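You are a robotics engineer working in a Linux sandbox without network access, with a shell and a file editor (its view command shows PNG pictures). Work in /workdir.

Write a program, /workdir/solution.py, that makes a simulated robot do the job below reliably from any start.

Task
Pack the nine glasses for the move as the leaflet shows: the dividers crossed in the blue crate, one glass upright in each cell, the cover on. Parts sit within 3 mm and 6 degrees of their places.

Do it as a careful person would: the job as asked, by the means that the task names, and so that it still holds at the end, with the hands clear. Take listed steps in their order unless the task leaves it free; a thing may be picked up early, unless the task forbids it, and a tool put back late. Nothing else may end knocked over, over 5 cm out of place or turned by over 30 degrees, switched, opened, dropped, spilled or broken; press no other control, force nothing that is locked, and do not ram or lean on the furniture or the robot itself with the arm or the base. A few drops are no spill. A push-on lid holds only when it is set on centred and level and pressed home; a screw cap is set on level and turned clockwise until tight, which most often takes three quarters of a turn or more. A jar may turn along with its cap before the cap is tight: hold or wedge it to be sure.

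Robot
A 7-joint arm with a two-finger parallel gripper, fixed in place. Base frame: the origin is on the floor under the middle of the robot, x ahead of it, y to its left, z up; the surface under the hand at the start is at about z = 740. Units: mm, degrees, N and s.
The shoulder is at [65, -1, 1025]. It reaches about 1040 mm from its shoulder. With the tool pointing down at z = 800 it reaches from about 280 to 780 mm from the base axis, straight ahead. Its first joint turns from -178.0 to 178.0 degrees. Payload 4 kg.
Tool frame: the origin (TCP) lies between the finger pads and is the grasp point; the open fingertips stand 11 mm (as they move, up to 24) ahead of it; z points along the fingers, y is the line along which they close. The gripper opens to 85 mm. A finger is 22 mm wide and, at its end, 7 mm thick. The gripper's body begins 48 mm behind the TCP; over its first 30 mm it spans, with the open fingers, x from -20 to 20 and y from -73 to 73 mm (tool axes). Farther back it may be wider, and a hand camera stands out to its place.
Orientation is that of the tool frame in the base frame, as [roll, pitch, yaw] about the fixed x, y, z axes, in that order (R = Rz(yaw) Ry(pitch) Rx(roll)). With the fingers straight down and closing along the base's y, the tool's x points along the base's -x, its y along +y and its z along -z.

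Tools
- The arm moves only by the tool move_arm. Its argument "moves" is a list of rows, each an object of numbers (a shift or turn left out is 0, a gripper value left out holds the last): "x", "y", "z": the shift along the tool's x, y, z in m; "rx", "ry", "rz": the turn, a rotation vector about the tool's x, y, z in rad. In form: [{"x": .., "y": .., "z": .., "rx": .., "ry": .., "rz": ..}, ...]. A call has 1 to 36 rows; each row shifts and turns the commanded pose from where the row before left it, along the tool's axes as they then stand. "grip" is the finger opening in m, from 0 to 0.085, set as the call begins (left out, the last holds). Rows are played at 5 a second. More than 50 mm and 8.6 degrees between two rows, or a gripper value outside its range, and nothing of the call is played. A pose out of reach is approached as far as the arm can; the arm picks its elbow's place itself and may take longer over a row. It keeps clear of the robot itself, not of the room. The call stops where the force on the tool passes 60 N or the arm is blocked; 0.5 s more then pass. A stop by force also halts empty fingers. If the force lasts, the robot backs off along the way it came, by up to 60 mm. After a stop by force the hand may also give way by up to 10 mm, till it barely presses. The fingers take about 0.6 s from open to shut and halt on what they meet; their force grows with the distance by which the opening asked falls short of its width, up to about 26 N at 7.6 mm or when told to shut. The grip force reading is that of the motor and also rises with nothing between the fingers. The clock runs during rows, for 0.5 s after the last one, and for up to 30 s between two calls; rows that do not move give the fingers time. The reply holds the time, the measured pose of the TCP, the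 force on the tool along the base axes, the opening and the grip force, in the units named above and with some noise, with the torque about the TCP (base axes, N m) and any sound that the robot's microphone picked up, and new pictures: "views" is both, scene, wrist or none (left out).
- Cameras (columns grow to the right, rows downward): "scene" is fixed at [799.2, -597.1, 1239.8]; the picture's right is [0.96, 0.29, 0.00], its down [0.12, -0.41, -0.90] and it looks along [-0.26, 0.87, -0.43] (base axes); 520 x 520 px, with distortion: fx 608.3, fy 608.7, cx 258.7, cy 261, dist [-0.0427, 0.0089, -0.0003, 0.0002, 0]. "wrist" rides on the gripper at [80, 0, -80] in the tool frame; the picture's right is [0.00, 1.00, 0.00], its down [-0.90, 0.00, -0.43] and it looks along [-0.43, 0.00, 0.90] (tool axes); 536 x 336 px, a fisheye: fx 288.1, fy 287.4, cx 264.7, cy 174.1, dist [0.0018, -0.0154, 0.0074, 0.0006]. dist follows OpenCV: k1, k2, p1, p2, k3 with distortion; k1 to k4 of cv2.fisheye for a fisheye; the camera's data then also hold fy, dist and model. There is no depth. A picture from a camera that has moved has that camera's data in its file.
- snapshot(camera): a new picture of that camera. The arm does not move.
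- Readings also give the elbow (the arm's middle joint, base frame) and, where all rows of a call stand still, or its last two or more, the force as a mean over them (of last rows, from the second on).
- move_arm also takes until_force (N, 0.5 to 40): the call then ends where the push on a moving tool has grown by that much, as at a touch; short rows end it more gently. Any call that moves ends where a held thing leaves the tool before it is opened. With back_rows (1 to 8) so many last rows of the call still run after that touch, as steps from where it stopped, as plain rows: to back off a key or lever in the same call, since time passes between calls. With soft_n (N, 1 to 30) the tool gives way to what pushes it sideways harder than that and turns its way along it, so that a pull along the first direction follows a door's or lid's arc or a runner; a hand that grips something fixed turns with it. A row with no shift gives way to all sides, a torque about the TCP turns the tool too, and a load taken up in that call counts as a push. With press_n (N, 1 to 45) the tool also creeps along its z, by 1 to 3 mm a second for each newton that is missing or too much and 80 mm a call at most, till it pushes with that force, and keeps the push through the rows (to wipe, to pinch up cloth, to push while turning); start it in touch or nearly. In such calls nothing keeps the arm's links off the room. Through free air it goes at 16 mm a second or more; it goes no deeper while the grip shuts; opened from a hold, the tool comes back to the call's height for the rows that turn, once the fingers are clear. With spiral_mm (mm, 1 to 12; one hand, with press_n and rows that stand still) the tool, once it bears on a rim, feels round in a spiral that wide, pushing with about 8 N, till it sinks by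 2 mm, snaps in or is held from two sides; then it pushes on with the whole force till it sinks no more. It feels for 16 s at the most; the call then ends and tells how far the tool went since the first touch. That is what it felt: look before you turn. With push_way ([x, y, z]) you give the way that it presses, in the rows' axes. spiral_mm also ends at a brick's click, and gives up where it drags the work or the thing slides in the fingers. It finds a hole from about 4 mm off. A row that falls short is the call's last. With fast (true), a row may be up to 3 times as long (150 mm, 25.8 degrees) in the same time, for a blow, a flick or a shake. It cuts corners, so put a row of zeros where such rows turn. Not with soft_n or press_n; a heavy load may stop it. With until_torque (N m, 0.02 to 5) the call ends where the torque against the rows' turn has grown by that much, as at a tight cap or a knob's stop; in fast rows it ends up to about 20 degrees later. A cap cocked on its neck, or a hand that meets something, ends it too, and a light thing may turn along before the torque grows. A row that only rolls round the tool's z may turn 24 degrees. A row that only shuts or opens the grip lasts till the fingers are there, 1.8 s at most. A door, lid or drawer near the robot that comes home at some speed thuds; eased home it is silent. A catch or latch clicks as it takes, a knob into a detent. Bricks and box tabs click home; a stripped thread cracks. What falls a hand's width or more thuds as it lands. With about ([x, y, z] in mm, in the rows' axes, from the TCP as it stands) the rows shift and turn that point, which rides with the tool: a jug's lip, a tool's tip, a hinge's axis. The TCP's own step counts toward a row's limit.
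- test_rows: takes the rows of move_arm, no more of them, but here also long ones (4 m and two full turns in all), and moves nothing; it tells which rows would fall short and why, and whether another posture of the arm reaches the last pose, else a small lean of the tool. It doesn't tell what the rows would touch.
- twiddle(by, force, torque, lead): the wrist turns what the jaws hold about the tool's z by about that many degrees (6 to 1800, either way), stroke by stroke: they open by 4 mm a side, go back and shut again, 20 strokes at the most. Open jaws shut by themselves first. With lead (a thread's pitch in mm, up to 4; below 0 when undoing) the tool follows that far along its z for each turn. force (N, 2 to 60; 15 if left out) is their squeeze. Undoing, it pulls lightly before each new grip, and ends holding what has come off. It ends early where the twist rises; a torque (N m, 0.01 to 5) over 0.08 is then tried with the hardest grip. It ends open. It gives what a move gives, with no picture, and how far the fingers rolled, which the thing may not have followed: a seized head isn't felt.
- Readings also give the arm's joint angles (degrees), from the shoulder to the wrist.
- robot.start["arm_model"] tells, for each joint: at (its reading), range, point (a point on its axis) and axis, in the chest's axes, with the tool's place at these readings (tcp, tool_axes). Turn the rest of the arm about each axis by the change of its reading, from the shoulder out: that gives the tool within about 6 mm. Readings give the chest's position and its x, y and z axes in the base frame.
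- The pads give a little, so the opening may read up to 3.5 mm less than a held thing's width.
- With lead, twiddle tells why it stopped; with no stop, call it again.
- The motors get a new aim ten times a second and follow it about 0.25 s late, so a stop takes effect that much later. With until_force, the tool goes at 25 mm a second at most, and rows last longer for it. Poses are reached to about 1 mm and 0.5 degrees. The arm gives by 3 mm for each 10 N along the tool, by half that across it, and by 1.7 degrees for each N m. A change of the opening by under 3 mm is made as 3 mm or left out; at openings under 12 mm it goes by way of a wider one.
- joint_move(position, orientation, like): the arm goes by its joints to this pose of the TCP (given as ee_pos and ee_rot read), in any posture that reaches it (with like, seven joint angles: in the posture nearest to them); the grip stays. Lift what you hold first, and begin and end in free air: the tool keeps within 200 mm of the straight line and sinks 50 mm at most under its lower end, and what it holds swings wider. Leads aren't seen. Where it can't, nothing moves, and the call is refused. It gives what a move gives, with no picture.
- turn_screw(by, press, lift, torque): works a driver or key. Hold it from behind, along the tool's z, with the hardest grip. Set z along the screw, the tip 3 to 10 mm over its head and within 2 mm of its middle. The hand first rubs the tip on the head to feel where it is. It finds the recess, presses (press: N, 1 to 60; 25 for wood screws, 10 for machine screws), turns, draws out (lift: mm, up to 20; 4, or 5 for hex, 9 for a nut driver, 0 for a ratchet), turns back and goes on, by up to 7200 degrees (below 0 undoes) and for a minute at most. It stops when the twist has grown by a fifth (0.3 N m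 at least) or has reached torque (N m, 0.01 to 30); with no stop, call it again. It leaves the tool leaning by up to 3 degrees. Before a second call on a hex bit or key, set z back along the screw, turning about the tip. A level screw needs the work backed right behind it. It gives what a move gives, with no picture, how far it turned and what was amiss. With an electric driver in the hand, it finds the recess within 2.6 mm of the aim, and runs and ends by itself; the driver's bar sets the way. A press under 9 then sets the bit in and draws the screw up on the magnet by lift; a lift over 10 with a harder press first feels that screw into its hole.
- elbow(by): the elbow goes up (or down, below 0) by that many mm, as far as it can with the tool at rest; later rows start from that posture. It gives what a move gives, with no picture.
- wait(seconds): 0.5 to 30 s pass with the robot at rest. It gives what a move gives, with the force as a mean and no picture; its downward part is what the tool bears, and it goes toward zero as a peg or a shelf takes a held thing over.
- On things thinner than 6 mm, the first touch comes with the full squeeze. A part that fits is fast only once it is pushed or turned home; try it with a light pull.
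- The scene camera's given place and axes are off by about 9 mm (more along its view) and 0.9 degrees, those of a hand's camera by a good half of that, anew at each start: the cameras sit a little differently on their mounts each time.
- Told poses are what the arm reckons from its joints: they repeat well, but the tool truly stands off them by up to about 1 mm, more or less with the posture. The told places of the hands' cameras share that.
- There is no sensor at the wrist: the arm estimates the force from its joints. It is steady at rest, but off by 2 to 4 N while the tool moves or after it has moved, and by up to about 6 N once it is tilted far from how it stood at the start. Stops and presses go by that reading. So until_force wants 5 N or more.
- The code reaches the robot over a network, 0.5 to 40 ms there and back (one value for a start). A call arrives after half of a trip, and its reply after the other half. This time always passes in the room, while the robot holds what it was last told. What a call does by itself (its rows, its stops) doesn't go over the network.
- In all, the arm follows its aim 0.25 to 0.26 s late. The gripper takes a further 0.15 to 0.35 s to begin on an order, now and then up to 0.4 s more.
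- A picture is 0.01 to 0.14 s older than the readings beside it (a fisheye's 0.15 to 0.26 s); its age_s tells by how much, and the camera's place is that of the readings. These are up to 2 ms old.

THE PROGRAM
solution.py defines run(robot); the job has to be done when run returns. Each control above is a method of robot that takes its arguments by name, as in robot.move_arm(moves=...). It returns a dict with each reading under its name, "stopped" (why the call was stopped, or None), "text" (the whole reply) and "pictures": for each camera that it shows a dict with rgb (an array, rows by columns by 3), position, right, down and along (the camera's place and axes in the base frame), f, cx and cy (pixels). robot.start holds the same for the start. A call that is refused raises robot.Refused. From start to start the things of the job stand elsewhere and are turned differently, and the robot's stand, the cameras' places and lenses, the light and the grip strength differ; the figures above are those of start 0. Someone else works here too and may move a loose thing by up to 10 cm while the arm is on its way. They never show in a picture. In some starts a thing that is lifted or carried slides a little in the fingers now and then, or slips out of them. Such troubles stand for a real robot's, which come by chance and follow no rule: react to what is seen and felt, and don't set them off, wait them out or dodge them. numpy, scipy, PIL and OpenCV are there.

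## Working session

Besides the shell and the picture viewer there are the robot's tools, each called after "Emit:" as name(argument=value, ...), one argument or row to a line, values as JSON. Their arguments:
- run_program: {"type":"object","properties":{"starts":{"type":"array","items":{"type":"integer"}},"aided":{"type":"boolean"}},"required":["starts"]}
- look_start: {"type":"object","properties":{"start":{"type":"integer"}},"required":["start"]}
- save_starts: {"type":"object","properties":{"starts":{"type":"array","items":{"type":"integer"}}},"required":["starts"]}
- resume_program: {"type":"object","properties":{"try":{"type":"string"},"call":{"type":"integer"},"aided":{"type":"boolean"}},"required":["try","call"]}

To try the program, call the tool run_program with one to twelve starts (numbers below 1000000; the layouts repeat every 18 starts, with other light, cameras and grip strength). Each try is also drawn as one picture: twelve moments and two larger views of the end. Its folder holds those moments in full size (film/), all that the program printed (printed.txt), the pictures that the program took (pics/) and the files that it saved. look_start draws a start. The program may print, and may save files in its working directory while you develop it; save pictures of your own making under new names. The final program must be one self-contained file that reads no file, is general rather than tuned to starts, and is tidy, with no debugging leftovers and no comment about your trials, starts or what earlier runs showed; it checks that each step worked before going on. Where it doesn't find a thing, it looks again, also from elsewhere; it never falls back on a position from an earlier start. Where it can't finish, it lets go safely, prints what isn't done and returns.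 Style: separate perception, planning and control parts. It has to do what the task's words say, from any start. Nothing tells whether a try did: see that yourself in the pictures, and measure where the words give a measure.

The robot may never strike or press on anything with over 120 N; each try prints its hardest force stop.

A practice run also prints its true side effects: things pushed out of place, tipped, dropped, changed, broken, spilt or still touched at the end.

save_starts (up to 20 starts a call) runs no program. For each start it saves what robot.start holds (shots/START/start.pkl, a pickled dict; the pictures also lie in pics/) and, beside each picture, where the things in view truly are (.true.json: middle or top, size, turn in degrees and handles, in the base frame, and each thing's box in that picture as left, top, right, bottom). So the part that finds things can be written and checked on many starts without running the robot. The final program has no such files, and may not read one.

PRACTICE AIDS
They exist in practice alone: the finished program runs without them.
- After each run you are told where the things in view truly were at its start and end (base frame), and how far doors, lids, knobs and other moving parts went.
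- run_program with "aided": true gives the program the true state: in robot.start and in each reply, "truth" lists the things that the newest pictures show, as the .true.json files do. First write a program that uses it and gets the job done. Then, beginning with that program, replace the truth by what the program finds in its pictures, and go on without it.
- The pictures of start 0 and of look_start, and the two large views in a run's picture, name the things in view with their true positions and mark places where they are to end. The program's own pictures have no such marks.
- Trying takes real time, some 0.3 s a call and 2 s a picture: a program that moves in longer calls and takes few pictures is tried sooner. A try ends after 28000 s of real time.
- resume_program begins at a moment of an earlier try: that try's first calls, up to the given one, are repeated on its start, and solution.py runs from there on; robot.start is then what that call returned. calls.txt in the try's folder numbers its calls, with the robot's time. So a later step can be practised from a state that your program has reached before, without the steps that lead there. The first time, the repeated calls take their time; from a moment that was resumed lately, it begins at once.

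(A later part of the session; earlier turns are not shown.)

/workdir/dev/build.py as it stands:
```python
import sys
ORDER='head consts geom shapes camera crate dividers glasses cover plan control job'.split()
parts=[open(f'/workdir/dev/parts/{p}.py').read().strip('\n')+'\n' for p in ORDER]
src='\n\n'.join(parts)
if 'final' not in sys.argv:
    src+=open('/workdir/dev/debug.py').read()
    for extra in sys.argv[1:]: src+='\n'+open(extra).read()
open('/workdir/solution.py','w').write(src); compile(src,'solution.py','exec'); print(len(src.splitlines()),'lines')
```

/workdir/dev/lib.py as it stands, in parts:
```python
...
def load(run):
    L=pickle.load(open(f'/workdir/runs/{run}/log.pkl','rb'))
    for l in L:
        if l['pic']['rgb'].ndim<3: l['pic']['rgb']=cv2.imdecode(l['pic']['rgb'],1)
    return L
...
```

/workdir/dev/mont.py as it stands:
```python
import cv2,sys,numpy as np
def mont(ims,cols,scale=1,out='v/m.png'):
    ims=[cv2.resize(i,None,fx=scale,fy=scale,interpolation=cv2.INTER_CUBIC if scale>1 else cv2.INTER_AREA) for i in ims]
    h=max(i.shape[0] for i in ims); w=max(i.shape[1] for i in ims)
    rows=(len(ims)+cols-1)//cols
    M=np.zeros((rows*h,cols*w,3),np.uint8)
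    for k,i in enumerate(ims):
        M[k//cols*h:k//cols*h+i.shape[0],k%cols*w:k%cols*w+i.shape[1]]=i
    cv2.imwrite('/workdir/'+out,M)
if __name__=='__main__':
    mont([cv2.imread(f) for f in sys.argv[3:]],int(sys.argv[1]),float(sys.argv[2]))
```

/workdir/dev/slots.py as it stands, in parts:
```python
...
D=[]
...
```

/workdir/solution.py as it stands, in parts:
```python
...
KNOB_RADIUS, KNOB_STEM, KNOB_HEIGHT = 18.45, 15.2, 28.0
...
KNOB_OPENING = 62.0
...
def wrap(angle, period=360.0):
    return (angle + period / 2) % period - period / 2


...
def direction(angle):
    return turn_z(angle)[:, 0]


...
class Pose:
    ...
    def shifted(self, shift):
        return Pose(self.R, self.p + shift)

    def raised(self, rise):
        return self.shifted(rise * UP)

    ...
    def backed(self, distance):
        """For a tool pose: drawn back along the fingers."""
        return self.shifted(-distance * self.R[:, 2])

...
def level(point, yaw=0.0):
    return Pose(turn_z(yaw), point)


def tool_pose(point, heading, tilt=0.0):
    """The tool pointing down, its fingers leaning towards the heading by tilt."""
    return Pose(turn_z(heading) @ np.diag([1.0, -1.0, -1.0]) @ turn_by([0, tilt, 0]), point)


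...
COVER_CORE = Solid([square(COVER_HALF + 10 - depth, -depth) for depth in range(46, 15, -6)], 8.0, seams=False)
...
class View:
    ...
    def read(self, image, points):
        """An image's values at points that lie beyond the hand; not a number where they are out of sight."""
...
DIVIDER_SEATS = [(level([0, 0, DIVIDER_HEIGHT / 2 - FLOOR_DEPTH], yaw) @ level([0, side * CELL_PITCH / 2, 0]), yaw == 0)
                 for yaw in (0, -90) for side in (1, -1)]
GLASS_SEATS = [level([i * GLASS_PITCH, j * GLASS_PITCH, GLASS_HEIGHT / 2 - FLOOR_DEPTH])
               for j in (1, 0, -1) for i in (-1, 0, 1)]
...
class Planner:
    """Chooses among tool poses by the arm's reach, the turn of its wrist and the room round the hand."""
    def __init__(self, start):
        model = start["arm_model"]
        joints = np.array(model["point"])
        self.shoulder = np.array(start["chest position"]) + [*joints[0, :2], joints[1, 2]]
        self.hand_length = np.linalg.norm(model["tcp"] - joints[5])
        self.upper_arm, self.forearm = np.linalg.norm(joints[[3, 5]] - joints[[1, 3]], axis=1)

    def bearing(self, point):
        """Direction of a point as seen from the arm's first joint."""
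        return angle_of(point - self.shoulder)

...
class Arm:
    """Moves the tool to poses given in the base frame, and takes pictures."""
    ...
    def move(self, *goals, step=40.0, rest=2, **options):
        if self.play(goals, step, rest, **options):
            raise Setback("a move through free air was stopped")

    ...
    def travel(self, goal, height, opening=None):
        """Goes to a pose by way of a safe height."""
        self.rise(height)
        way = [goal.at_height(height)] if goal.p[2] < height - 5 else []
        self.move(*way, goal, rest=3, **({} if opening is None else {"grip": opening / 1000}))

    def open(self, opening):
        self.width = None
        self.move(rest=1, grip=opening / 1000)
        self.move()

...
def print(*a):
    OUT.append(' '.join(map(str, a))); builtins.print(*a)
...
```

Emit:
run_program(
  starts=[72,73,76,77,78,79],
  aided=true,
)

```text
start 72: the program ran to its end; ended at 359 s after 207 calls; force stops 0; side effects: none; picture: runs/042_start72/film.png
truly, at the start (base frame, mm): card divider middle [610.0, 175.0, 777.0], turned 45.0 degrees; card divider middle [632.0, 153.0, 777.0], turned 45.0 degrees; card divider middle [654.0, 131.0, 777.0], turned 45.0 degrees; card divider middle [676.0, 109.0, 777.0], turned 45.0 degrees; juice glass middle [135.0, 449.0, 791.0], turned 47.0 degrees; juice glass middle [238.0, 515.0, 791.0], turned -9.0 degrees; juice glass middle [310.0, 550.0, 791.0], turned -45.0 degrees; juice glass middle [224.0, 387.0, 791.0], turned -91.0 degrees; juice glass middle [298.0, 427.0, 791.0], turned 50.0 degrees; juice glass middle [369.0, 491.0, 791.0], turned -45.0 degrees; juice glass middle [288.0, 262.0, 791.0], turned 9.0 degrees; juice glass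 middle [369.0, 372.0, 791.0], turned -45.0 degrees; juice glass middle [403.0, 185.0, 791.0], turned 45.0 degrees; crate cover middle [793.0, 27.0, 794.0], turned -24.0 degrees
truly, at the end (base frame, mm): card divider middle [531.0, 297.0, 782.0], turned -45.0 degrees; card divider middle [488.0, 254.0, 782.0], turned -45.0 degrees; card divider middle [530.0, 255.0, 782.0], turned 45.0 degrees; card divider middle [489.0, 297.0, 782.0], turned -135.0 degrees; juice glass middle [135.0, 449.0, 791.0], turned 47.0 degrees; juice glass middle [238.0, 515.0, 791.0], turned -9.0 degrees; juice glass middle [310.0, 550.0, 791.0], turned -45.0 degrees; juice glass middle [224.0, 387.0, 791.0], turned -91.0 degrees; juice glass middle [298.0, 427.0, 791.0], turned 50.0 degrees; juice glass middle [369.0, 491.0, 791.0], turned -45.0 degrees; juice glass middle [288.0, 262.0, 791.0], turned 9.0 degrees; juice glass middle [369.0, 372.0, 791.0], turned -45.0 degrees; juice glass middle [403.0, 185.0, 791.0], turned 45.0 degrees; crate cover middle [793.0, 27.0, 794.0], turned -24.0 degrees; glass crate middle [509.0, 276.0, 779.0], turned -45.0 degrees; black work board middle [534.0, 251.0, 754.0], turned -45.0 degrees
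DROP 2 0.7
divider 2: injected drop
  found [([23.0, -8.0, -11.0], 70, False)] truth [([14.0, -14.0, -15.0], -9.0, 79)]
  found [([307.0, -46.0, 7.0], 89, True)] truth [([307.0, -46.0, 7.0], 66.0, 90)]
dividers [([-0.0, 30.0, -23.0], -45.0, 0), ([-0.0, -31.0, -23.0], -45.0, 0), ([29.0, -0.0, -23.0], 45.0, 180), ([-30.0, 1.0, -23.0], -135.0, 180)]
Not done: glass 1
elbow [-213. -514.  431.] time 358.6 j7 127.8 pics 50

start 73: the program ran to its end; ended at 270 s after 161 calls; force stops 0; side effects: none; picture: runs/042_start73/film.png
truly, at the start (base frame, mm): card divider middle [716.0, 139.0, 777.0], turned 45.0 degrees; card divider middle [738.0, 118.0, 777.0], turned 45.0 degrees; card divider middle [760.0, 96.0, 777.0], turned 45.0 degrees; card divider middle [782.0, 74.0, 777.0], turned 45.0 degrees; juice glass middle [363.0, 541.0, 791.0], turned -128.0 degrees; juice glass middle [321.0, 478.0, 791.0], turned -119.0 degrees; juice glass middle [419.0, 599.0, 791.0], turned 59.0 degrees; juice glass middle [356.0, 337.0, 791.0], turned -45.0 degrees; juice glass middle [419.0, 379.0, 791.0], turned 140.0 degrees; juice glass middle [475.0, 455.0, 791.0], turned -45.0 degrees; juice glass middle [172.0, 464.0, 764.0], turned -131.0 degrees; juice glass middle [400.0, 276.0, 791.0], turned -9.0 degrees; juice glass middle [534.0, 396.0, 791.0], turned -45.0 degrees; crate cover middle [870.0, -63.0, 794.0], turned 161.0 degrees; glass crate middle [615.0, 241.0, 779.0], turned -45.0 degrees; black work board middle [640.0, 216.0, 754.0], turned -45.0 degrees
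truly, at the end (base frame, mm): card divider middle [636.0, 262.0, 782.0], turned -45.0 degrees; card divider middle [594.0, 219.0, 782.0], turned -45.0 degrees; card divider middle [636.0, 219.0, 782.0], turned 45.0 degrees; card divider middle [595.0, 262.0, 782.0], turned 45.0 degrees; juice glass middle [363.0, 541.0, 791.0], turned -128.0 degrees; juice glass middle [321.0, 478.0, 791.0], turned -119.0 degrees; juice glass middle [419.0, 599.0, 791.0], turned 59.0 degrees; juice glass middle [356.0, 337.0, 791.0], turned -45.0 degrees; juice glass middle [419.0, 379.0, 791.0], turned 140.0 degrees; juice glass middle [475.0, 455.0, 791.0], turned -45.0 degrees; juice glass middle [172.0, 464.0, 764.0], turned -131.0 degrees; juice glass middle [400.0, 276.0, 791.0], turned -9.0 degrees; juice glass middle [535.0, 396.0, 791.0], turned -45.0 degrees; crate cover middle [870.0, -63.0, 794.0], turned 161.0 degrees; glass crate middle [615.0, 240.0, 779.0], turned -45.0 degrees; black work board middle [640.0, 216.0, 754.0], turned -45.0 degrees
DROP 3 0.7
divider 3: injected drop
  found [([80.0, -8.0, 27.0], 0, False)] truth [([80.0, -10.0, 27.0], 45.0, 180)]
dividers [([-1.0, 29.0, -23.0], -45.0, 0), ([-1.0, -31.0, -23.0], -45.0, 0), ([29.0, -2.0, -23.0], 45.0, 180), ([-30.0, -0.0, -23.0], 45.0, 180)]
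Not done: glass 1
elbow [-298. -539.  407.] time 269.6 j7 123.5 pics 44

start 76: the program ran to its end; ended at 255 s after 159 calls; force stops 0; side effects: none; picture: runs/042_start76/film.png
truly, at the start (base frame, mm): card divider middle [539.0, 175.0, 777.0], turned 45.0 degrees; card divider middle [561.0, 153.0, 777.0], turned 45.0 degrees; card divider middle [583.0, 131.0, 777.0], turned 45.0 degrees; card divider middle [605.0, 109.0, 777.0], turned 45.0 degrees; juice glass middle [95.0, 480.0, 791.0], turned -55.0 degrees; juice glass middle [216.0, 513.0, 791.0], turned -31.0 degrees; juice glass middle [181.0, 678.0, 764.0], turned 41.0 degrees; juice glass middle [180.0, 372.0, 791.0], turned -45.0 degrees; juice glass middle [239.0, 431.0, 791.0], turned -45.0 degrees; juice glass middle [298.0, 491.0, 791.0], turned -45.0 degrees; juice glass middle [230.0, 287.0, 791.0], turned -102.0 degrees; juice glass middle [274.0, 220.0, 791.0], turned -133.0 degrees; juice glass middle [358.0, 431.0, 791.0], turned -45.0 degrees; crate cover middle [745.0, 20.0, 794.0], turned 54.0 degrees; glass crate middle [438.0, 276.0, 779.0], turned -45.0 degrees; black work board middle [463.0, 251.0, 754.0], turned -45.0 degrees
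truly, at the end (base frame, mm): card divider middle [459.0, 297.0, 782.0], turned -45.0 degrees; card divider middle [417.0, 254.0, 782.0], turned -45.0 degrees; card divider middle [459.0, 255.0, 782.0], turned 45.0 degrees; card divider middle [417.0, 296.0, 782.0], turned 45.0 degrees; juice glass middle [95.0, 480.0, 791.0], turned -55.0 degrees; juice glass middle [216.0, 513.0, 791.0], turned -31.0 degrees; juice glass middle [181.0, 678.0, 764.0], turned 41.0 degrees; juice glass middle [180.0, 372.0, 791.0], turned -45.0 degrees; juice glass middle [239.0, 431.0, 791.0], turned -45.0 degrees; juice glass middle [298.0, 491.0, 791.0], turned -45.0 degrees; juice glass middle [230.0, 287.0, 791.0], turned -102.0 degrees; juice glass middle [274.0, 220.0, 791.0], turned -133.0 degrees; juice glass middle [358.0, 431.0, 791.0], turned -45.0 degrees; crate cover middle [745.0, 20.0, 794.0], turned 54.0 degrees; glass crate middle [438.0, 276.0, 779.0], turned -45.0 degrees; black work board middle [463.0, 251.0, 754.0], turned -45.0 degrees
DROP 4 0.2
divider 4: injected drop
  found [([186.0, -1.0, -12.0], 0, False)] truth [([185.0, 0.0, -12.0], 45.0, 180)]
dividers [([-0.0, 30.0, -23.0], -45.0, 0), ([0.0, -30.0, -23.0], -45.0, 0), ([29.0, 0.0, -23.0], 45.0, 180), ([-29.0, -0.0, -23.0], 45.0, 180)]
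Not done: glass 1
elbow [-186. -528.  486.] time 254.8 j7 126.0 pics 41

start 77: the program ran to its end; ended at 288 s after 167 calls; force stops 0; side effects: none; picture: runs/042_start77/film.png
truly, at the start (base frame, mm): card divider middle [504.0, 210.0, 777.0], turned 45.0 degrees; card divider middle [526.0, 188.0, 777.0], turned 45.0 degrees; card divider middle [548.0, 166.0, 777.0], turned 45.0 degrees; card divider middle [570.0, 144.0, 777.0], turned 45.0 degrees; juice glass middle [62.0, 464.0, 791.0], turned 146.0 degrees; juice glass middle [122.0, 548.0, 791.0], turned -128.0 degrees; juice glass middle [204.0, 586.0, 791.0], turned -45.0 degrees; juice glass middle [134.0, 382.0, 791.0], turned -55.0 degrees; juice glass middle [195.0, 448.0, 791.0], turned -81.0 degrees; juice glass middle [263.0, 526.0, 791.0], turned -45.0 degrees; juice glass middle [215.0, 262.0, 791.0], turned 92.0 degrees; juice glass middle [281.0, 199.0, 791.0], turned -134.0 degrees; juice glass middle [322.0, 467.0, 791.0], turned -45.0 degrees; crate cover middle [684.0, 36.0, 794.0], turned 73.0 degrees
truly, at the end (base frame, mm): card divider middle [424.0, 333.0, 782.0], turned -45.0 degrees; card divider middle [382.0, 290.0, 782.0], turned -45.0 degrees; card divider middle [424.0, 290.0, 782.0], turned 45.0 degrees; card divider middle [382.0, 332.0, 782.0], turned -135.0 degrees; juice glass middle [62.0, 464.0, 791.0], turned 146.0 degrees; juice glass middle [122.0, 548.0, 791.0], turned -128.0 degrees; juice glass middle [204.0, 586.0, 791.0], turned -45.0 degrees; juice glass middle [134.0, 382.0, 791.0], turned -55.0 degrees; juice glass middle [195.0, 448.0, 791.0], turned -81.0 degrees; juice glass middle [263.0, 526.0, 791.0],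 turned -45.0 degrees; juice glass middle [215.0, 262.0, 791.0], turned 92.0 degrees; juice glass middle [281.0, 199.0, 791.0], turned -134.0 degrees; juice glass middle [322.0, 467.0, 791.0], turned -45.0 degrees; crate cover middle [684.0, 36.0, 794.0], turned 73.0 degrees; glass crate middle [403.0, 311.0, 779.0], turned -45.0 degrees; black work board middle [428.0, 286.0, 754.0], turned -45.0 degrees
DROP 3 0.4
divider 3: injected drop
  found [([134.0, -0.0, -11.0], 1, False)] truth [([134.0, -2.0, -11.0], 45.0, 180)]
dividers [([-1.0, 29.0, -22.0], -45.0, 0), ([-1.0, -31.0, -22.0], -45.0, 0), ([29.0, -1.0, -22.0], 45.0, 180), ([-30.0, -1.0, -22.0], -135.0, 180)]
Not done: glass 1
elbow [-175. -543.  492.] time 287.5 j7 135.5 pics 44

start 78: the program ran to its end; ended at 287 s after 169 calls; force stops 0; side effects: none; picture: runs/042_start78/film.png
truly, at the start (base frame, mm): card divider middle [610.0, 175.0, 777.0], turned 45.0 degrees; card divider middle [632.0, 153.0, 777.0], turned 45.0 degrees; card divider middle [654.0, 131.0, 777.0], turned 45.0 degrees; card divider middle [676.0, 109.0, 777.0], turned 45.0 degrees; juice glass middle [158.0, 474.0, 791.0], turned 165.0 degrees; juice glass middle [250.0, 491.0, 791.0], turned -45.0 degrees; juice glass middle [310.0, 550.0, 791.0], turned -45.0 degrees; juice glass middle [209.0, 397.0, 791.0], turned 170.0 degrees; juice glass middle [310.0, 431.0, 791.0], turned -45.0 degrees; juice glass middle [369.0, 491.0, 791.0], turned -45.0 degrees; juice glass middle [355.0, 347.0, 791.0], turned -100.0 degrees; juice glass middle [191.0, 629.0, 764.0], turned -141.0 degrees; juice glass middle [428.0, 431.0, 791.0], turned -45.0 degrees; crate cover middle [764.0, -48.0, 794.0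], turned 80.0 degrees; glass crate middle [509.0, 276.0, 779.0], turned -45.0 degrees; black work board middle [534.0, 251.0, 754.0], turned -45.0 degrees
truly, at the end (base frame, mm): card divider middle [529.0, 296.0, 782.0], turned -45.0 degrees; card divider middle [487.0, 254.0, 782.0], turned -45.0 degrees; card divider middle [529.0, 254.0, 782.0], turned 45.0 degrees; card divider middle [488.0, 296.0, 782.0], turned 45.0 degrees; juice glass middle [158.0, 474.0, 791.0], turned 165.0 degrees; juice glass middle [250.0, 491.0, 791.0], turned -45.0 degrees; juice glass middle [310.0, 550.0, 791.0], turned -45.0 degrees; juice glass middle [209.0, 397.0, 791.0], turned 170.0 degrees; juice glass middle [310.0, 431.0, 791.0], turned -45.0 degrees; juice glass middle [369.0, 491.0, 791.0], turned -45.0 degrees; juice glass middle [355.0, 347.0, 791.0], turned -100.0 degrees; juice glass middle [191.0, 629.0, 764.0], turned -141.0 degrees; juice glass middle [428.0, 431.0, 791.0], turned -45.0 degrees; crate cover middle [764.0, -48.0, 794.0], turned 80.0 degrees; glass crate middle [509.0, 275.0, 779.0], turned -45.0 degrees; black work board middle [534.0, 251.0, 754.0], turned -45.0 degrees
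DROP 4 0.87
divider 4: injected drop
  found [([6.0, -1.0, 2.0], 0, False)] truth [([7.0, 0.0, 1.0], 45.0, 180)]
dividers [([-0.0, 30.0, -23.0], -45.0, 0), ([-0.0, -30.0, -23.0], -45.0, 0), ([29.0, 0.0, -23.0], 45.0, 180), ([-29.0, 1.0, -23.0], 45.0, 180)]
Not done: glass 1
elbow [-213. -514.  441.] time 287.1 j7 122.7 pics 44

start 79: the program ran to its end; ended at 378 s after 223 calls; force stops 0; side effects: none; picture: runs/042_start79/film.png
truly, at the start (base frame, mm): card divider middle [575.0, 210.0, 777.0], turned 45.0 degrees; card divider middle [597.0, 188.0, 777.0], turned 45.0 degrees; card divider middle [619.0, 166.0, 777.0], turned 45.0 degrees; card divider middle [641.0, 144.0, 777.0], turned 45.0 degrees; juice glass middle [167.0, 452.0, 791.0], turned -126.0 degrees; juice glass middle [122.0, 514.0, 791.0], turned 62.0 degrees; juice glass middle [276.0, 663.0, 791.0], turned -57.0 degrees; juice glass middle [242.0, 386.0, 791.0], turned -35.0 degrees; juice glass middle [274.0, 467.0, 791.0], turned -45.0 degrees; juice glass middle [334.0, 526.0, 791.0], turned -45.0 degrees; juice glass middle [386.0, 188.0, 791.0], turned -60.0 degrees; juice glass middle [108.0, 618.0, 764.0], turned -136.0 degrees; juice glass middle [328.0, 407.0, 791.0], turned -146.0 degrees; crate cover middle [745.0, 7.0, 794.0], turned -49.0 degrees; glass crate middle [474.0, 311.0, 779.0], turned -45.0 degrees; black work board middle [498.0, 286.0, 754.0], turned -45.0 degrees
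truly, at the end (base frame, mm): card divider middle [494.0, 332.0, 782.0], turned -45.0 degrees; card divider middle [452.0, 290.0, 782.0], turned -45.0 degrees; card divider middle [495.0, 289.0, 782.0], turned 45.0 degrees; card divider middle [452.0, 332.0, 782.0], turned 45.0 degrees; juice glass middle [168.0, 452.0, 791.0], turned -126.0 degrees; juice glass middle [122.0, 514.0, 791.0], turned 62.0 degrees; juice glass middle [276.0, 663.0, 791.0], turned -57.0 degrees; juice glass middle [242.0, 386.0, 791.0], turned -35.0 degrees; juice glass middle [274.0, 467.0, 791.0], turned -45.0 degrees; juice glass middle [334.0, 526.0, 791.0], turned -45.0 degrees; juice glass middle [386.0, 188.0, 791.0], turned -60.0 degrees; juice glass middle [108.0, 618.0, 764.0], turned -136.0 degrees; juice glass middle [328.0, 407.0, 791.0], turned -146.0 degrees; crate cover middle [745.0, 7.0, 794.0], turned -49.0 degrees; glass crate middle [474.0, 311.0, 779.0], turned -45.0 degrees; black work board middle [498.0, 286.0, 754.0], turned -45.0 degrees
DROP 4 0.52
divider 4: injected drop
  found [([132.0, 0.0, -34.0], 90, True)] truth [([131.0, 1.0, -34.0], 45.0, 90)]
  found [([145.0, 2.0, -33.0], 88, True)] truth [([145.0, 2.0, -34.0], 44.0, 90)]
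  found [([400.0, -115.0, 7.0], 89, True)] truth [([400.0, -115.0, 8.0], -49.0, 90)]
dividers [([-1.0, 29.0, -22.0], -45.0, 0), ([-1.0, -30.0, -22.0], -45.0, 0), ([30.0, -0.0, -22.0], 45.0, 180), ([-30.0, -0.0, -22.0], 45.0, 180)]
Not done: glass 1
elbow [-230. -603.  425.] time 378.4 j7 126.6 pics 56
```

```bash
cd /workdir/dev
python build.py final; awk 'length>120' ../solution.py; python - <<'E'
import ast,re,collections
src=open('/workdir/solution.py').read(); t=ast.parse(src)
names=set()
for n in ast.walk(t):
    if isinstance(n,(ast.FunctionDef,ast.ClassDef)): names.add(n.name)
for n in t.body:
    if isinstance(n,ast.Assign):
        for x in ast.walk(n.targets[0]):
            if isinstance(x,ast.Name): names.add(x.id)
    if isinstance(n,(ast.Import,ast.ImportFrom)):
        for a in n.names: names.add((a.asname or a.name))
c=collections.Counter(re.findall(r'\w+',src))
print([n for n in names if c[n]<2])
print(re.findall(r'.*(?:truth|open\(["\']|pickle|debug|trial).*',src))
E
python -m pyflakes ../solution.py 2>&1 | head
```

```text
1786 lines
['__call__', '__matmul__']
[]
python3.13: No module named pyflakes
```

Emit:
run_program(
  starts=[100,101,102,103,104,105,106,107,108,109],
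)

```text
start 100: the program ran to its end; ended at 561 s after 346 calls; force stops 0; side effects: none; picture: runs/043_start100/film.png
truly, at the start (base frame, mm): card divider middle [610.0, 104.0, 777.0], turned 45.0 degrees; card divider middle [632.0, 82.0, 777.0], turned 45.0 degrees; card divider middle [654.0, 60.0, 777.0], turned 45.0 degrees; card divider middle [676.0, 38.0, 777.0], turned 45.0 degrees; juice glass middle [180.0, 376.0, 791.0], turned 49.0 degrees; juice glass middle [224.0, 438.0, 791.0], turned 3.0 degrees; juice glass middle [310.0, 479.0, 791.0], turned -45.0 degrees; juice glass middle [250.0, 301.0, 791.0], turned -45.0 degrees; juice glass middle [310.0, 361.0, 791.0], turned -45.0 degrees; juice glass middle [369.0, 420.0, 791.0], turned -45.0 degrees; juice glass middle [282.0, 213.0, 791.0], turned -22.0 degrees; juice glass middle [369.0, 301.0, 791.0], turned -45.0 degrees; juice glass middle [428.0, 361.0, 791.0], turned -45.0 degrees; crate cover middle [776.0, -73.0, 794.0], turned 64.0 degrees
truly, at the end (base frame, mm): crate cover middle [509.0, 206.0, 828.0], turned 135.0 degrees; glass crate middle [509.0, 205.0, 779.0], turned -45.0 degrees; black work board middle [534.0, 180.0, 754.0], turned -45.0 degrees; leaflet middle [766.0, 405.0, 873.0], turned -43.0 degrees
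The crate is packed.

start 101: the program ran to its end; ended at 631 s after 388 calls; force stops 0; side effects: none; picture: runs/043_start101/film.png
truly, at the start (base frame, mm): card divider middle [681.0, 175.0, 777.0], turned 45.0 degrees; card divider middle [703.0, 153.0, 777.0], turned 45.0 degrees; card divider middle [725.0, 131.0, 777.0], turned 45.0 degrees; card divider middle [747.0, 109.0, 777.0], turned 45.0 degrees; juice glass middle [250.0, 409.0, 791.0], turned 51.0 degrees; juice glass middle [326.0, 508.0, 791.0], turned 122.0 degrees; juice glass middle [380.0, 550.0, 791.0], turned -45.0 degrees; juice glass middle [321.0, 372.0, 791.0], turned -45.0 degrees; juice glass middle [380.0, 431.0, 791.0], turned -45.0 degrees; juice glass middle [440.0, 491.0, 791.0], turned -45.0 degrees; juice glass middle [164.0, 528.0, 764.0], turned -128.0 degrees; juice glass middle [516.0, 105.0, 791.0], turned 116.0 degrees; juice glass middle [295.0, 586.0, 779.0], turned 145.0 degrees; crate cover middle [837.0, -42.0, 794.0], turned -144.0 degrees; glass crate middle [580.0, 276.0, 779.0], turned -45.0 degrees; black work board middle [605.0, 251.0, 754.0], turned -45.0 degrees
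truly, at the end (base frame, mm): crate cover middle [580.0, 276.0, 828.0], turned -135.0 degrees; glass crate middle [580.0, 276.0, 779.0], turned -45.0 degrees; black work board middle [605.0, 251.0, 754.0], turned -45.0 degrees; leaflet middle [813.0, 460.0, 873.0], turned -45.0 degrees
The crate is packed.

start 102: the program ran to its end; ended at 790 s after 482 calls; force stops 0; side effects: none; picture: runs/043_start102/film.png
truly, at the start (base frame, mm): card divider middle [646.0, 69.0, 777.0], turned 45.0 degrees; card divider middle [667.0, 47.0, 777.0], turned 45.0 degrees; card divider middle [689.0, 25.0, 777.0], turned 45.0 degrees; card divider middle [711.0, 3.0, 777.0], turned 45.0 degrees; juice glass middle [226.0, 325.0, 791.0], turned -45.0 degrees; juice glass middle [298.0, 357.0, 791.0], turned 134.0 degrees; juice glass middle [345.0, 444.0, 791.0], turned -45.0 degrees; juice glass middle [286.0, 266.0, 791.0], turned -45.0 degrees; juice glass middle [366.0, 311.0, 791.0], turned 91.0 degrees; juice glass middle [404.0, 385.0, 791.0], turned -45.0 degrees; juice glass middle [496.0, 15.0, 791.0], turned -140.0 degrees; juice glass middle [352.0, 161.0, 791.0], turned -137.0 degrees; juice glass middle [157.0, 462.0, 764.0], turned -168.0 degrees; crate cover middle [873.0, -108.0, 794.0], turned 48.0 degrees; glass crate middle [544.0, 170.0, 779.0], turned -45.0 degrees; black work board middle [569.0, 145.0, 754.0], turned -45.0 degrees
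truly, at the end (base frame, mm): crate cover middle [544.0, 171.0, 828.0], turned 135.0 degrees; glass crate middle [544.0, 170.0, 779.0], turned -45.0 degrees; black work board middle [569.0, 145.0, 754.0], turned -45.0 degrees; leaflet middle [768.0, 414.0, 873.0], turned -46.0 degrees
divider 4: the part slipped out of the fingers
glass 8: the part slipped out of the fingers
glass 9: the glass is not between the fingers
The crate is packed.

start 103: the program ran to its end; ended at 618 s after 400 calls; force stops 0; side effects: none; picture: runs/043_start103/film.png
truly, at the start (base frame, mm): card divider middle [610.0, 245.0, 777.0], turned 45.0 degrees; card divider middle [632.0, 224.0, 777.0], turned 45.0 degrees; card divider middle [654.0, 202.0, 777.0], turned 45.0 degrees; card divider middle [676.0, 180.0, 777.0], turned 45.0 degrees; juice glass middle [155.0, 546.0, 791.0], turned -89.0 degrees; juice glass middle [251.0, 390.0, 791.0], turned -118.0 degrees; juice glass middle [290.0, 674.0, 791.0], turned -50.0 degrees; juice glass middle [216.0, 474.0, 791.0], turned -116.0 degrees; juice glass middle [310.0, 502.0, 791.0], turned -45.0 degrees; juice glass middle [369.0, 562.0, 791.0], turned -45.0 degrees; juice glass middle [431.0, 216.0, 791.0], turned -101.0 degrees; juice glass middle [369.0, 443.0, 791.0], turned -45.0 degrees; juice glass middle [428.0, 502.0, 791.0], turned -45.0 degrees; crate cover middle [778.0, 31.0, 794.0], turned -62.0 degrees; glass crate middle [509.0, 347.0, 779.0], turned -45.0 degrees; black work board middle [534.0, 322.0, 754.0], turned -45.0 degrees
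truly, at the end (base frame, mm): crate cover middle [508.0, 347.0, 828.0], turned -45.0 degrees; glass crate middle [509.0, 347.0, 779.0], turned -45.0 degrees; black work board middle [534.0, 322.0, 754.0], turned -45.0 degrees; leaflet middle [764.0, 526.0, 873.0], turned -44.0 degrees
The crate is packed.

start 104: the program ran to its end; ended at 619 s after 393 calls; force stops 0; side effects: none; picture: runs/043_start104/film.png
truly, at the start (base frame, mm): card divider middle [716.0, 139.0, 777.0], turned 45.0 degrees; card divider middle [738.0, 118.0, 777.0], turned 45.0 degrees; card divider middle [760.0, 96.0, 777.0], turned 45.0 degrees; card divider middle [782.0, 74.0, 777.0], turned 45.0 degrees; juice glass middle [458.0, 375.0, 791.0], turned 153.0 degrees; juice glass middle [329.0, 490.0, 791.0], turned -39.0 degrees; juice glass middle [416.0, 515.0, 791.0], turned -45.0 degrees; juice glass middle [356.0, 337.0, 791.0], turned -45.0 degrees; juice glass middle [378.0, 425.0, 791.0], turned 180.0 degrees; juice glass middle [475.0, 455.0, 791.0], turned -45.0 degrees; juice glass middle [561.0, 77.0, 791.0], turned -37.0 degrees; juice glass middle [488.0, 150.0, 791.0], turned -128.0 degrees; juice glass middle [193.0, 478.0, 764.0], turned -136.0 degrees; crate cover middle [861.0, -65.0, 794.0], turned -168.0 degrees; glass crate middle [615.0, 241.0, 779.0], turned -45.0 degrees; black work board middle [640.0, 216.0, 754.0], turned -45.0 degrees
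truly, at the end (base frame, mm): crate cover middle [615.0, 240.0, 828.0], turned 135.0 degrees; glass crate middle [615.0, 241.0, 779.0], turned -45.0 degrees; black work board middle [640.0, 216.0, 754.0], turned -45.0 degrees; leaflet middle [831.0, 499.0, 873.0], turned -49.0 degrees
The crate is packed.

start 105: the program ran to its end; ended at 561 s after 354 calls; force stops 0; side effects: none; picture: runs/043_start105/film.png
truly, at the start (base frame, mm): card divider middle [575.0, 139.0, 777.0], turned 45.0 degrees; card divider middle [597.0, 117.0, 777.0], turned 45.0 degrees; card divider middle [619.0, 95.0, 777.0], turned 45.0 degrees; card divider middle [641.0, 74.0, 777.0], turned 45.0 degrees; juice glass middle [134.0, 397.0, 791.0], turned -15.0 degrees; juice glass middle [215.0, 455.0, 791.0], turned -45.0 degrees; juice glass middle [274.0, 515.0, 791.0], turned -45.0 degrees; juice glass middle [197.0, 299.0, 791.0], turned 93.0 degrees; juice glass middle [274.0, 396.0, 791.0], turned -45.0 degrees; juice glass middle [334.0, 455.0, 791.0], turned -45.0 degrees; juice glass middle [421.0, 66.0, 791.0], turned -39.0 degrees; juice glass middle [301.0, 315.0, 791.0], turned 53.0 degrees; juice glass middle [393.0, 396.0, 791.0], turned -45.0 degrees; crate cover middle [759.0, -10.0, 794.0], turned 128.0 degrees; glass crate middle [474.0, 240.0, 779.0], turned -45.0 degrees; black work board middle [499.0, 216.0, 754.0], turned -45.0 degrees
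truly, at the end (base frame, mm): crate cover middle [475.0, 241.0, 828.0], turned 135.0 degrees; glass crate middle [474.0, 241.0, 779.0], turned -45.0 degrees; black work board middle [499.0, 216.0, 754.0], turned -45.0 degrees; leaflet middle [733.0, 438.0, 873.0], turned -41.0 degrees
The crate is packed.

start 106: the program ran to its end; ended at 662 s after 416 calls; force stops 0; side effects: none; picture: runs/043_start106/film.png
truly, at the start (base frame, mm): card divider middle [575.0, 139.0, 777.0], turned 45.0 degrees; card divider middle [597.0, 117.0, 777.0], turned 45.0 degrees; card divider middle [619.0, 96.0, 777.0], turned 45.0 degrees; card divider middle [641.0, 74.0, 777.0], turned 45.0 degrees; juice glass middle [132.0, 443.0, 791.0], turned -126.0 degrees; juice glass middle [229.0, 479.0, 791.0], turned -59.0 degrees; juice glass middle [210.0, 631.0, 764.0], turned -134.0 degrees; juice glass middle [212.0, 359.0, 791.0], turned -157.0 degrees; juice glass middle [274.0, 396.0, 791.0], turned -45.0 degrees; juice glass middle [334.0, 455.0, 791.0], turned -45.0 degrees; juice glass middle [241.0, 243.0, 791.0], turned -111.0 degrees; juice glass middle [414.0, 63.0, 791.0], turned 111.0 degrees; juice glass middle [393.0, 396.0, 791.0], turned -45.0 degrees; crate cover middle [798.0, -32.0, 794.0], turned -79.0 degrees; glass crate middle [474.0, 241.0, 779.0], turned -45.0 degrees; black work board middle [498.0, 216.0, 754.0], turned -45.0 degrees
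truly, at the end (base frame, mm): crate cover middle [474.0, 241.0, 828.0], turned -45.0 degrees; glass crate middle [474.0, 240.0, 779.0], turned -45.0 degrees; black work board middle [498.0, 216.0, 754.0], turned -45.0 degrees; leaflet middle [719.0, 484.0, 873.0], turned -43.0 degrees
The crate is packed.

start 107: the program ran to its end; ended at 566 s after 355 calls; force stops 0; side effects: none; picture: runs/043_start107/film.png
truly, at the start (base frame, mm): card divider middle [504.0, 210.0, 777.0], turned 45.0 degrees; card divider middle [526.0, 188.0, 777.0], turned 45.0 degrees; card divider middle [548.0, 166.0, 777.0], turned 45.0 degrees; card divider middle [570.0, 144.0, 777.0], turned 45.0 degrees; juice glass middle [85.0, 467.0, 791.0], turned -45.0 degrees; juice glass middle [119.0, 566.0, 791.0], turned -53.0 degrees; juice glass middle [161.0, 627.0, 791.0], turned -113.0 degrees; juice glass middle [119.0, 390.0, 791.0], turned -22.0 degrees; juice glass middle [204.0, 467.0, 791.0], turned -45.0 degrees; juice glass middle [263.0, 526.0, 791.0], turned -45.0 degrees; juice glass middle [204.0, 348.0, 791.0], turned -45.0 degrees; juice glass middle [263.0, 407.0, 791.0], turned -45.0 degrees; juice glass middle [313.0, 180.0, 791.0], turned -82.0 degrees; crate cover middle [680.0, -33.0, 794.0], turned -171.0 degrees; black work board middle [428.0, 286.0, 754.0], turned -45.0 degrees; glass crate middle [403.0, 311.0, 779.0], turned -45.0 degrees
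truly, at the end (base frame, mm): crate cover middle [404.0, 312.0, 828.0], turned -135.0 degrees; glass crate middle [403.0, 311.0, 779.0], turned -45.0 degrees; black work board middle [428.0, 286.0, 754.0], turned -45.0 degrees; leaflet middle [643.0, 500.0, 873.0], turned -47.0 degrees
The crate is packed.

start 108: the program ran to its end; ended at 587 s after 372 calls; force stops 0; side effects: none; picture: runs/043_start108/film.png
truly, at the start (base frame, mm): card divider middle [610.0, 175.0, 777.0], turned 45.0 degrees; card divider middle [632.0, 153.0, 777.0], turned 45.0 degrees; card divider middle [654.0, 131.0, 777.0], turned 45.0 degrees; card divider middle [676.0, 109.0, 777.0], turned 45.0 degrees; juice glass middle [135.0, 449.0, 791.0], turned 47.0 degrees; juice glass middle [238.0, 515.0, 791.0], turned -9.0 degrees; juice glass middle [310.0, 550.0, 791.0], turned -45.0 degrees; juice glass middle [224.0, 387.0, 791.0], turned -91.0 degrees; juice glass middle [298.0, 427.0, 791.0], turned 50.0 degrees; juice glass middle [369.0, 491.0, 791.0], turned -45.0 degrees; juice glass middle [288.0, 262.0, 791.0], turned 9.0 degrees; juice glass middle [369.0, 372.0, 791.0], turned -45.0 degrees; juice glass middle [403.0, 185.0, 791.0], turned 45.0 degrees; crate cover middle [793.0, 27.0, 794.0], turned -24.0 degrees; glass crate middle [509.0, 276.0, 779.0], turned -45.0 degrees; black work board middle [534.0, 251.0, 754.0], turned -45.0 degrees
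truly, at the end (base frame, mm): crate cover middle [508.0, 276.0, 828.0], turned 45.0 degrees; glass crate middle [509.0, 276.0, 779.0], turned -45.0 degrees; black work board middle [534.0, 251.0, 754.0], turned -45.0 degrees; leaflet middle [777.0, 483.0, 873.0], turned -41.0 degrees
The crate is packed.

start 109: the program ran to its end; ended at 674 s after 413 calls; force stops 0; side effects: none; picture: runs/043_start109/film.png
truly, at the start (base frame, mm): card divider middle [716.0, 139.0, 777.0], turned 45.0 degrees; card divider middle [738.0, 118.0, 777.0], turned 45.0 degrees; card divider middle [760.0, 96.0, 777.0], turned 45.0 degrees; card divider middle [782.0, 74.0, 777.0], turned 45.0 degrees; juice glass middle [363.0, 541.0, 791.0], turned -128.0 degrees; juice glass middle [321.0, 478.0, 791.0], turned -119.0 degrees; juice glass middle [419.0, 599.0, 791.0], turned 59.0 degrees; juice glass middle [356.0, 337.0, 791.0], turned -45.0 degrees; juice glass middle [419.0, 379.0, 791.0], turned 140.0 degrees; juice glass middle [475.0, 455.0, 791.0], turned -45.0 degrees; juice glass middle [172.0, 464.0, 764.0], turned -131.0 degrees; juice glass middle [400.0, 276.0, 791.0], turned -9.0 degrees; juice glass middle [534.0, 396.0, 791.0], turned -45.0 degrees; crate cover middle [870.0, -63.0, 794.0], turned 161.0 degrees
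truly, at the end (base frame, mm): crate cover middle [616.0, 241.0, 828.0], turned -135.0 degrees; glass crate middle [615.0, 241.0, 779.0], turned -45.0 degrees; black work board middle [640.0, 216.0, 754.0], turned -45.0 degrees; leaflet middle [858.0, 457.0, 873.0], turned -44.0 degrees
glass 9: the part slipped out of the fingers
The crate is packed.
```

```bash
cd /workdir/dev; cp ../solution.py final_043.py
cat > t_last.py <<'E'
from lib import *
import json
run=sys.argv[1]; ims=[]
for d in sorted(glob.glob(f'/workdir/runs/{run}_start*'),key=lambda p:int(p.split('start')[-1])):
    P=sorted(glob.glob(d+'/pics/*_wrist.png'))
    def green(p):
        im=cv2.imread(p).astype(int); return ((im[...,1]>im[...,2]+12)&(im[...,1]>im[...,0]+5)).mean()
    p=[p for p in P[-14:] if green(p)>0.04][-1]
    im=cv2.imread(p)[20:316,100:436].copy(); cv2.putText(im,d.split('start')[-1]+' '+os.path.basename(p)[:3],(4,18),0,0.6,(255,255,255),2); ims.append(im)
    print(d.split('/')[-1],open(d+'/calls.txt').read().strip().split('\n')[-1],len(P),P.index(p))
mont(ims,5,1.0)
E
python t_last.py 043
```

```text
043_start100 346 561.4 s snapshot 84 77
043_start101 388 631.0 s snapshot 90 85
043_start102 482 790.0 s snapshot 119 114
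043_start103 400 617.8 s snapshot 91 86
043_start104 393 619.1 s snapshot 91 85
043_start105 354 560.5 s snapshot 84 79
043_start106 416 662.1 s snapshot 93 88
043_start107 355 565.6 s snapshot 84 79
043_start108 372 587.2 s snapshot 88 83
043_start109 413 673.6 s snapshot 103 98
```

View /workdir/v/m.png

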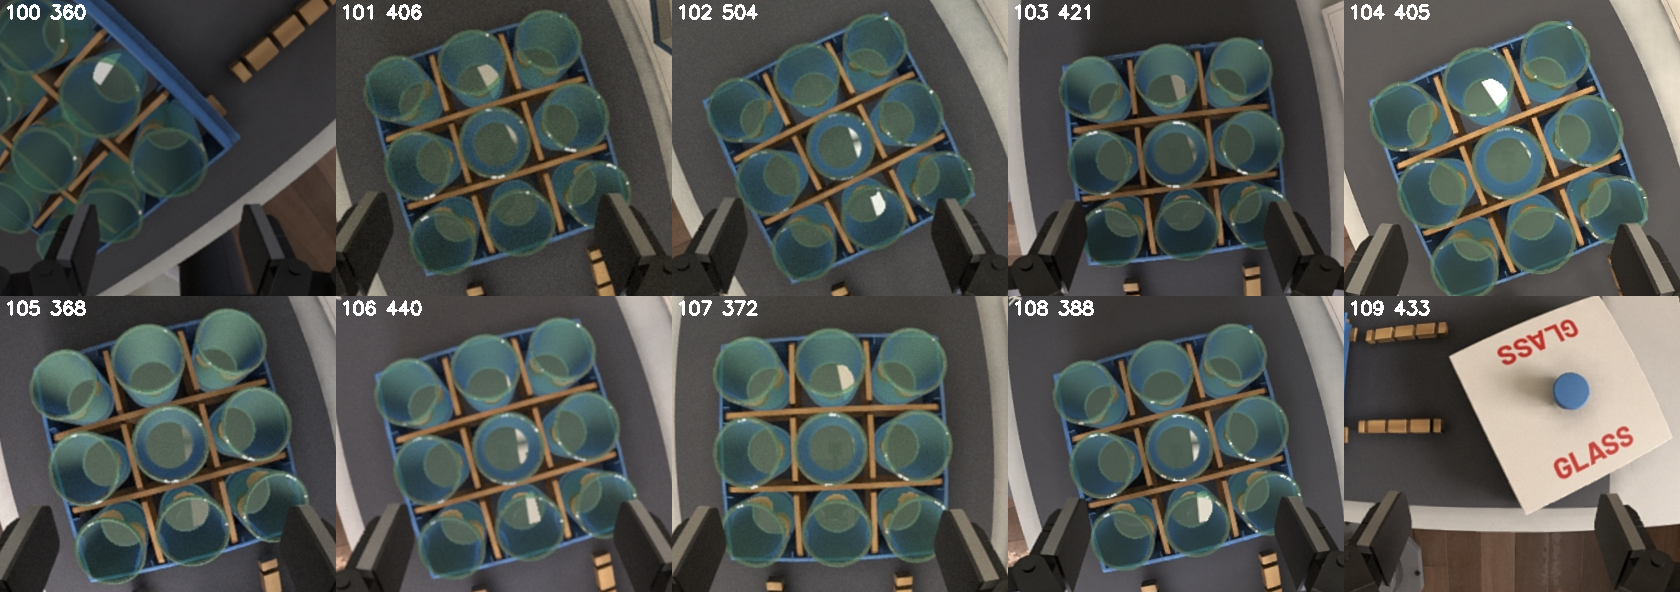

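```bash
cd /workdir/dev; cat score.py; cat > probe.py <<'E'


def run(robot):
    S = dict(robot.start); S.setdefault('arm_model', MODEL)
    rep = robot.wait(seconds=0.5); S.update({k: rep[k] for k in ('ee_pos', 'ee_rot', 'opening', 'joint angles', 'stopped', 'chest position')})
    snap = robot.snapshot(camera='wrist'); S['pictures'] = snap['pictures']
    T = {t['name']: t for t in snap['truth'] + robot.snapshot(camera='scene')['truth']}
    P = Planner(S); arm = Arm(robot, P); c = np.array(T['glass crate']['centre']); cv = T['crate cover']
    crate = level([c[0], c[1], 804.5], T['glass crate']['yaw'])
    e = np.array(cv['centre']) - [c[0], c[1], 828]
    grasp = tool_pose([*cv['centre'][:2], 842 + KNOB_HEIGHT], P.bearing(c))
    arm.travel(grasp.backed(45), 950, KNOB_OPENING); arm.move(grasp, step=10.0); arm.open(0.0)
    arm.move(grasp.raised(80), step=10.0); arm.move(grasp.raised(160).shifted(-260 * direction(P.bearing(c) + 60)))
    seen = {}
    for cam in ('scene', 'wrist'):
        for t in robot.snapshot(camera=cam)['truth']: seen[(t['name'], *np.round(np.array(t['centre']) / 4))] = t
    G = {tuple(t['centre']): t for t in seen.values() if 'juice' in t['name']}; D = {tuple(t['centre']): t for t in seen.values() if 'divider' in t['name']}
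    def errs(things, seats, z): return [round(float(min(np.linalg.norm(np.array(p) - [*crate(s.p)[:2], z]) for p in things)), 1) for s in seats]
    print('cover', round(float(np.linalg.norm(e)), 1), 'yaw', wrap(cv['yaw'] - crate.yaw, 90), 'tilt', cv['tilt'])
    print('glasses', len(G), errs(G, GLASS_SEATS, 796), 'tilt', max(t['tilt'] for t in G.values()))
    if D: print('dividers', len(D), errs(D, [s for s, _ in DIVIDER_SEATS], 782), [(float(wrap(t['yaw'] - crate.yaw, 90)), t['tilt']) for t in D.values()])
E
python - <<'E'
import pickle
S=pickle.load(open('/workdir/shots/1/start.pkl','rb'))
src=open('/workdir/dev/final_043.py').read()+'\nMODEL = '+repr(S['arm_model'])+'\n'+open('/workdir/dev/probe.py').read()
open('/workdir/solution.py','w').write(src); open('/workdir/dev/probe_full.py','w').write(src)
E
```

```text
from lib import *
for f in sorted(glob.glob(f'/workdir/runs/{sys.argv[1]}_*/log.pkl')):
    r=f.split('/')[-2]; L=pickle.load(open(f,'rb'))
    def last(name,n):
        for l in L[::-1]:
            T=[t for t in l['truth'] or [] if name in t['name']]
            if len(T)>=n: return T
        return []
    K=last('glass crate',1)[0]; D=last('divider',4); G=last('juice',9); V=last('cover',1)
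    C=level(K['centre'],K['yaw']); C=level(K['centre'],-45+wrap(K['yaw']+45,90)); inv=C.inverse()
    off=lambda ts,seats:[min(np.linalg.norm((inv(t['centre'])-s.p)[:2]) for s in seats) for t in ts]
    print(r,'div',np.round(off(D,[s for s,_ in DIVIDER_SEATS]),1),{t['centre'][2] for t in D},'glass',np.round(sorted(off(G,GLASS_SEATS))[-3:],1),{(t['centre'][2],t['tilt']) for t in G},
          'cover',np.round(off(V,[COVER_PLACE]),1),[(t['centre'][2],wrap(t['yaw']-K['yaw'],90),t['tilt']) for t in V],
          'shifts',sum('shift_glass' in l['tag'] and 'go' in l['tag'] for l in L),sum('shift_cover' in l['tag'] for l in L))
```

Emit:
resume_program(
  try="043_start100",
  call=346,
  aided=true,
)

```text
start 100: the program ran to its end; ended at 576 s after 11 calls; force stops 0; side effects: glass cover is still touched; picture: runs/044_start100/film.png
truly, at the start (base frame, mm): card divider middle [610.0, 104.0, 777.0], turned 45.0 degrees; card divider middle [632.0, 82.0, 777.0], turned 45.0 degrees; card divider middle [654.0, 60.0, 777.0], turned 45.0 degrees; card divider middle [676.0, 38.0, 777.0], turned 45.0 degrees; juice glass middle [180.0, 376.0, 791.0], turned 49.0 degrees; juice glass middle [224.0, 438.0, 791.0], turned 3.0 degrees; juice glass middle [310.0, 479.0, 791.0], turned -45.0 degrees; juice glass middle [250.0, 301.0, 791.0], turned -45.0 degrees; juice glass middle [310.0, 361.0, 791.0], turned -45.0 degrees; juice glass middle [369.0, 420.0, 791.0], turned -45.0 degrees; juice glass middle [282.0, 213.0, 791.0], turned -22.0 degrees; juice glass middle [369.0, 301.0, 791.0], turned -45.0 degrees; juice glass middle [428.0, 361.0, 791.0], turned -45.0 degrees; crate cover middle [776.0, -73.0, 794.0], turned 64.0 degrees
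truly, at the end (base frame, mm): card divider middle [530.0, 226.0, 782.0], turned -45.0 degrees; card divider middle [488.0, 184.0, 782.0], turned -45.0 degrees; card divider middle [530.0, 184.0, 782.0], turned 45.0 degrees; card divider middle [488.0, 226.0, 782.0], turned -135.0 degrees; juice glass middle [509.0, 122.0, 796.0], turned -26.0 degrees; juice glass middle [467.0, 164.0, 796.0], turned -65.0 degrees; juice glass middle [426.0, 205.0, 796.0], turned -105.0 degrees; juice glass middle [552.0, 163.0, 796.0], turned -105.0 degrees; juice glass middle [468.0, 248.0, 796.0], turned -98.0 degrees; juice glass middle [510.0, 205.0, 796.0], turned -98.0 degrees; juice glass middle [593.0, 206.0, 796.0], turned -67.0 degrees; juice glass middle [509.0, 289.0, 796.0], turned -90.0 degrees; juice glass middle [551.0, 247.0, 796.0], turned -90.0 degrees; crate cover middle [483.0, -52.0, 987.0], turned 135.0 degrees; glass crate middle [509.0, 205.0, 779.0], turned -45.0 degrees; black work board middle [534.0, 180.0, 754.0], turned -45.0 degrees
cover 1.0 yaw 0.0 tilt 0
glasses 9 [0.1, 0.1, 1.0, 1.4, 1.0, 1.1, 0.9, 0.9, 0.9] tilt 0
dividers 4 [0.2, 0.2, 0.2, 0.2] [(0.0, 0), (0.0, 0), (0.0, 180), (0.0, 180)]
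```

Emit:
resume_program(
  try="043_start101",
  call=388,
  aided=true,
)

```text
start 101: the program ran to its end; ended at 646 s after 11 calls; force stops 0; side effects: glass cover is still touched; picture: runs/045_start101/film.png
truly, at the start (base frame, mm): card divider middle [681.0, 175.0, 777.0], turned 45.0 degrees; card divider middle [703.0, 153.0, 777.0], turned 45.0 degrees; card divider middle [725.0, 131.0, 777.0], turned 45.0 degrees; card divider middle [747.0, 109.0, 777.0], turned 45.0 degrees; juice glass middle [250.0, 409.0, 791.0], turned 51.0 degrees; juice glass middle [326.0, 508.0, 791.0], turned 122.0 degrees; juice glass middle [380.0, 550.0, 791.0], turned -45.0 degrees; juice glass middle [321.0, 372.0, 791.0], turned -45.0 degrees; juice glass middle [380.0, 431.0, 791.0], turned -45.0 degrees; juice glass middle [440.0, 491.0, 791.0], turned -45.0 degrees; juice glass middle [164.0, 528.0, 764.0], turned -128.0 degrees; juice glass middle [516.0, 105.0, 791.0], turned 116.0 degrees; juice glass middle [295.0, 586.0, 779.0], turned 145.0 degrees; crate cover middle [837.0, -42.0, 794.0], turned -144.0 degrees; glass crate middle [580.0, 276.0, 779.0], turned -45.0 degrees; black work board middle [605.0, 251.0, 754.0], turned -45.0 degrees
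truly, at the end (base frame, mm): card divider middle [601.0, 297.0, 782.0], turned -45.0 degrees; card divider middle [559.0, 255.0, 782.0], turned -45.0 degrees; card divider middle [601.0, 255.0, 782.0], turned 45.0 degrees; card divider middle [559.0, 296.0, 782.0], turned 45.0 degrees; juice glass middle [495.0, 276.0, 796.0], turned -16.0 degrees; juice glass middle [623.0, 233.0, 796.0], turned 63.0 degrees; juice glass middle [580.0, 275.0, 796.0], turned -105.0 degrees; juice glass middle [538.0, 318.0, 796.0], turned -97.0 degrees; juice glass middle [623.0, 318.0, 796.0], turned -97.0 degrees; juice glass middle [665.0, 277.0, 796.0], turned -97.0 degrees; juice glass middle [580.0, 192.0, 796.0], turned 73.0 degrees; juice glass middle [580.0, 360.0, 796.0], turned 101.0 degrees; juice glass middle [539.0, 234.0, 796.0], turned 77.0 degrees; crate cover middle [569.0, 17.0, 988.0], turned -135.0 degrees; glass crate middle [580.0, 276.0, 779.0], turned -45.0 degrees; black work board middle [605.0, 251.0, 754.0], turned -45.0 degrees
cover 0.0 yaw 0.0 tilt 0
glasses 9 [0.1, 1.1, 1.5, 0.1, 1.0, 1.5, 1.1, 0.9, 0.1] tilt 0
dividers 4 [0.2, 0.2, 0.2, 0.9] [(0.0, 0), (0.0, 0), (0.0, 180), (0.0, 180)]
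```

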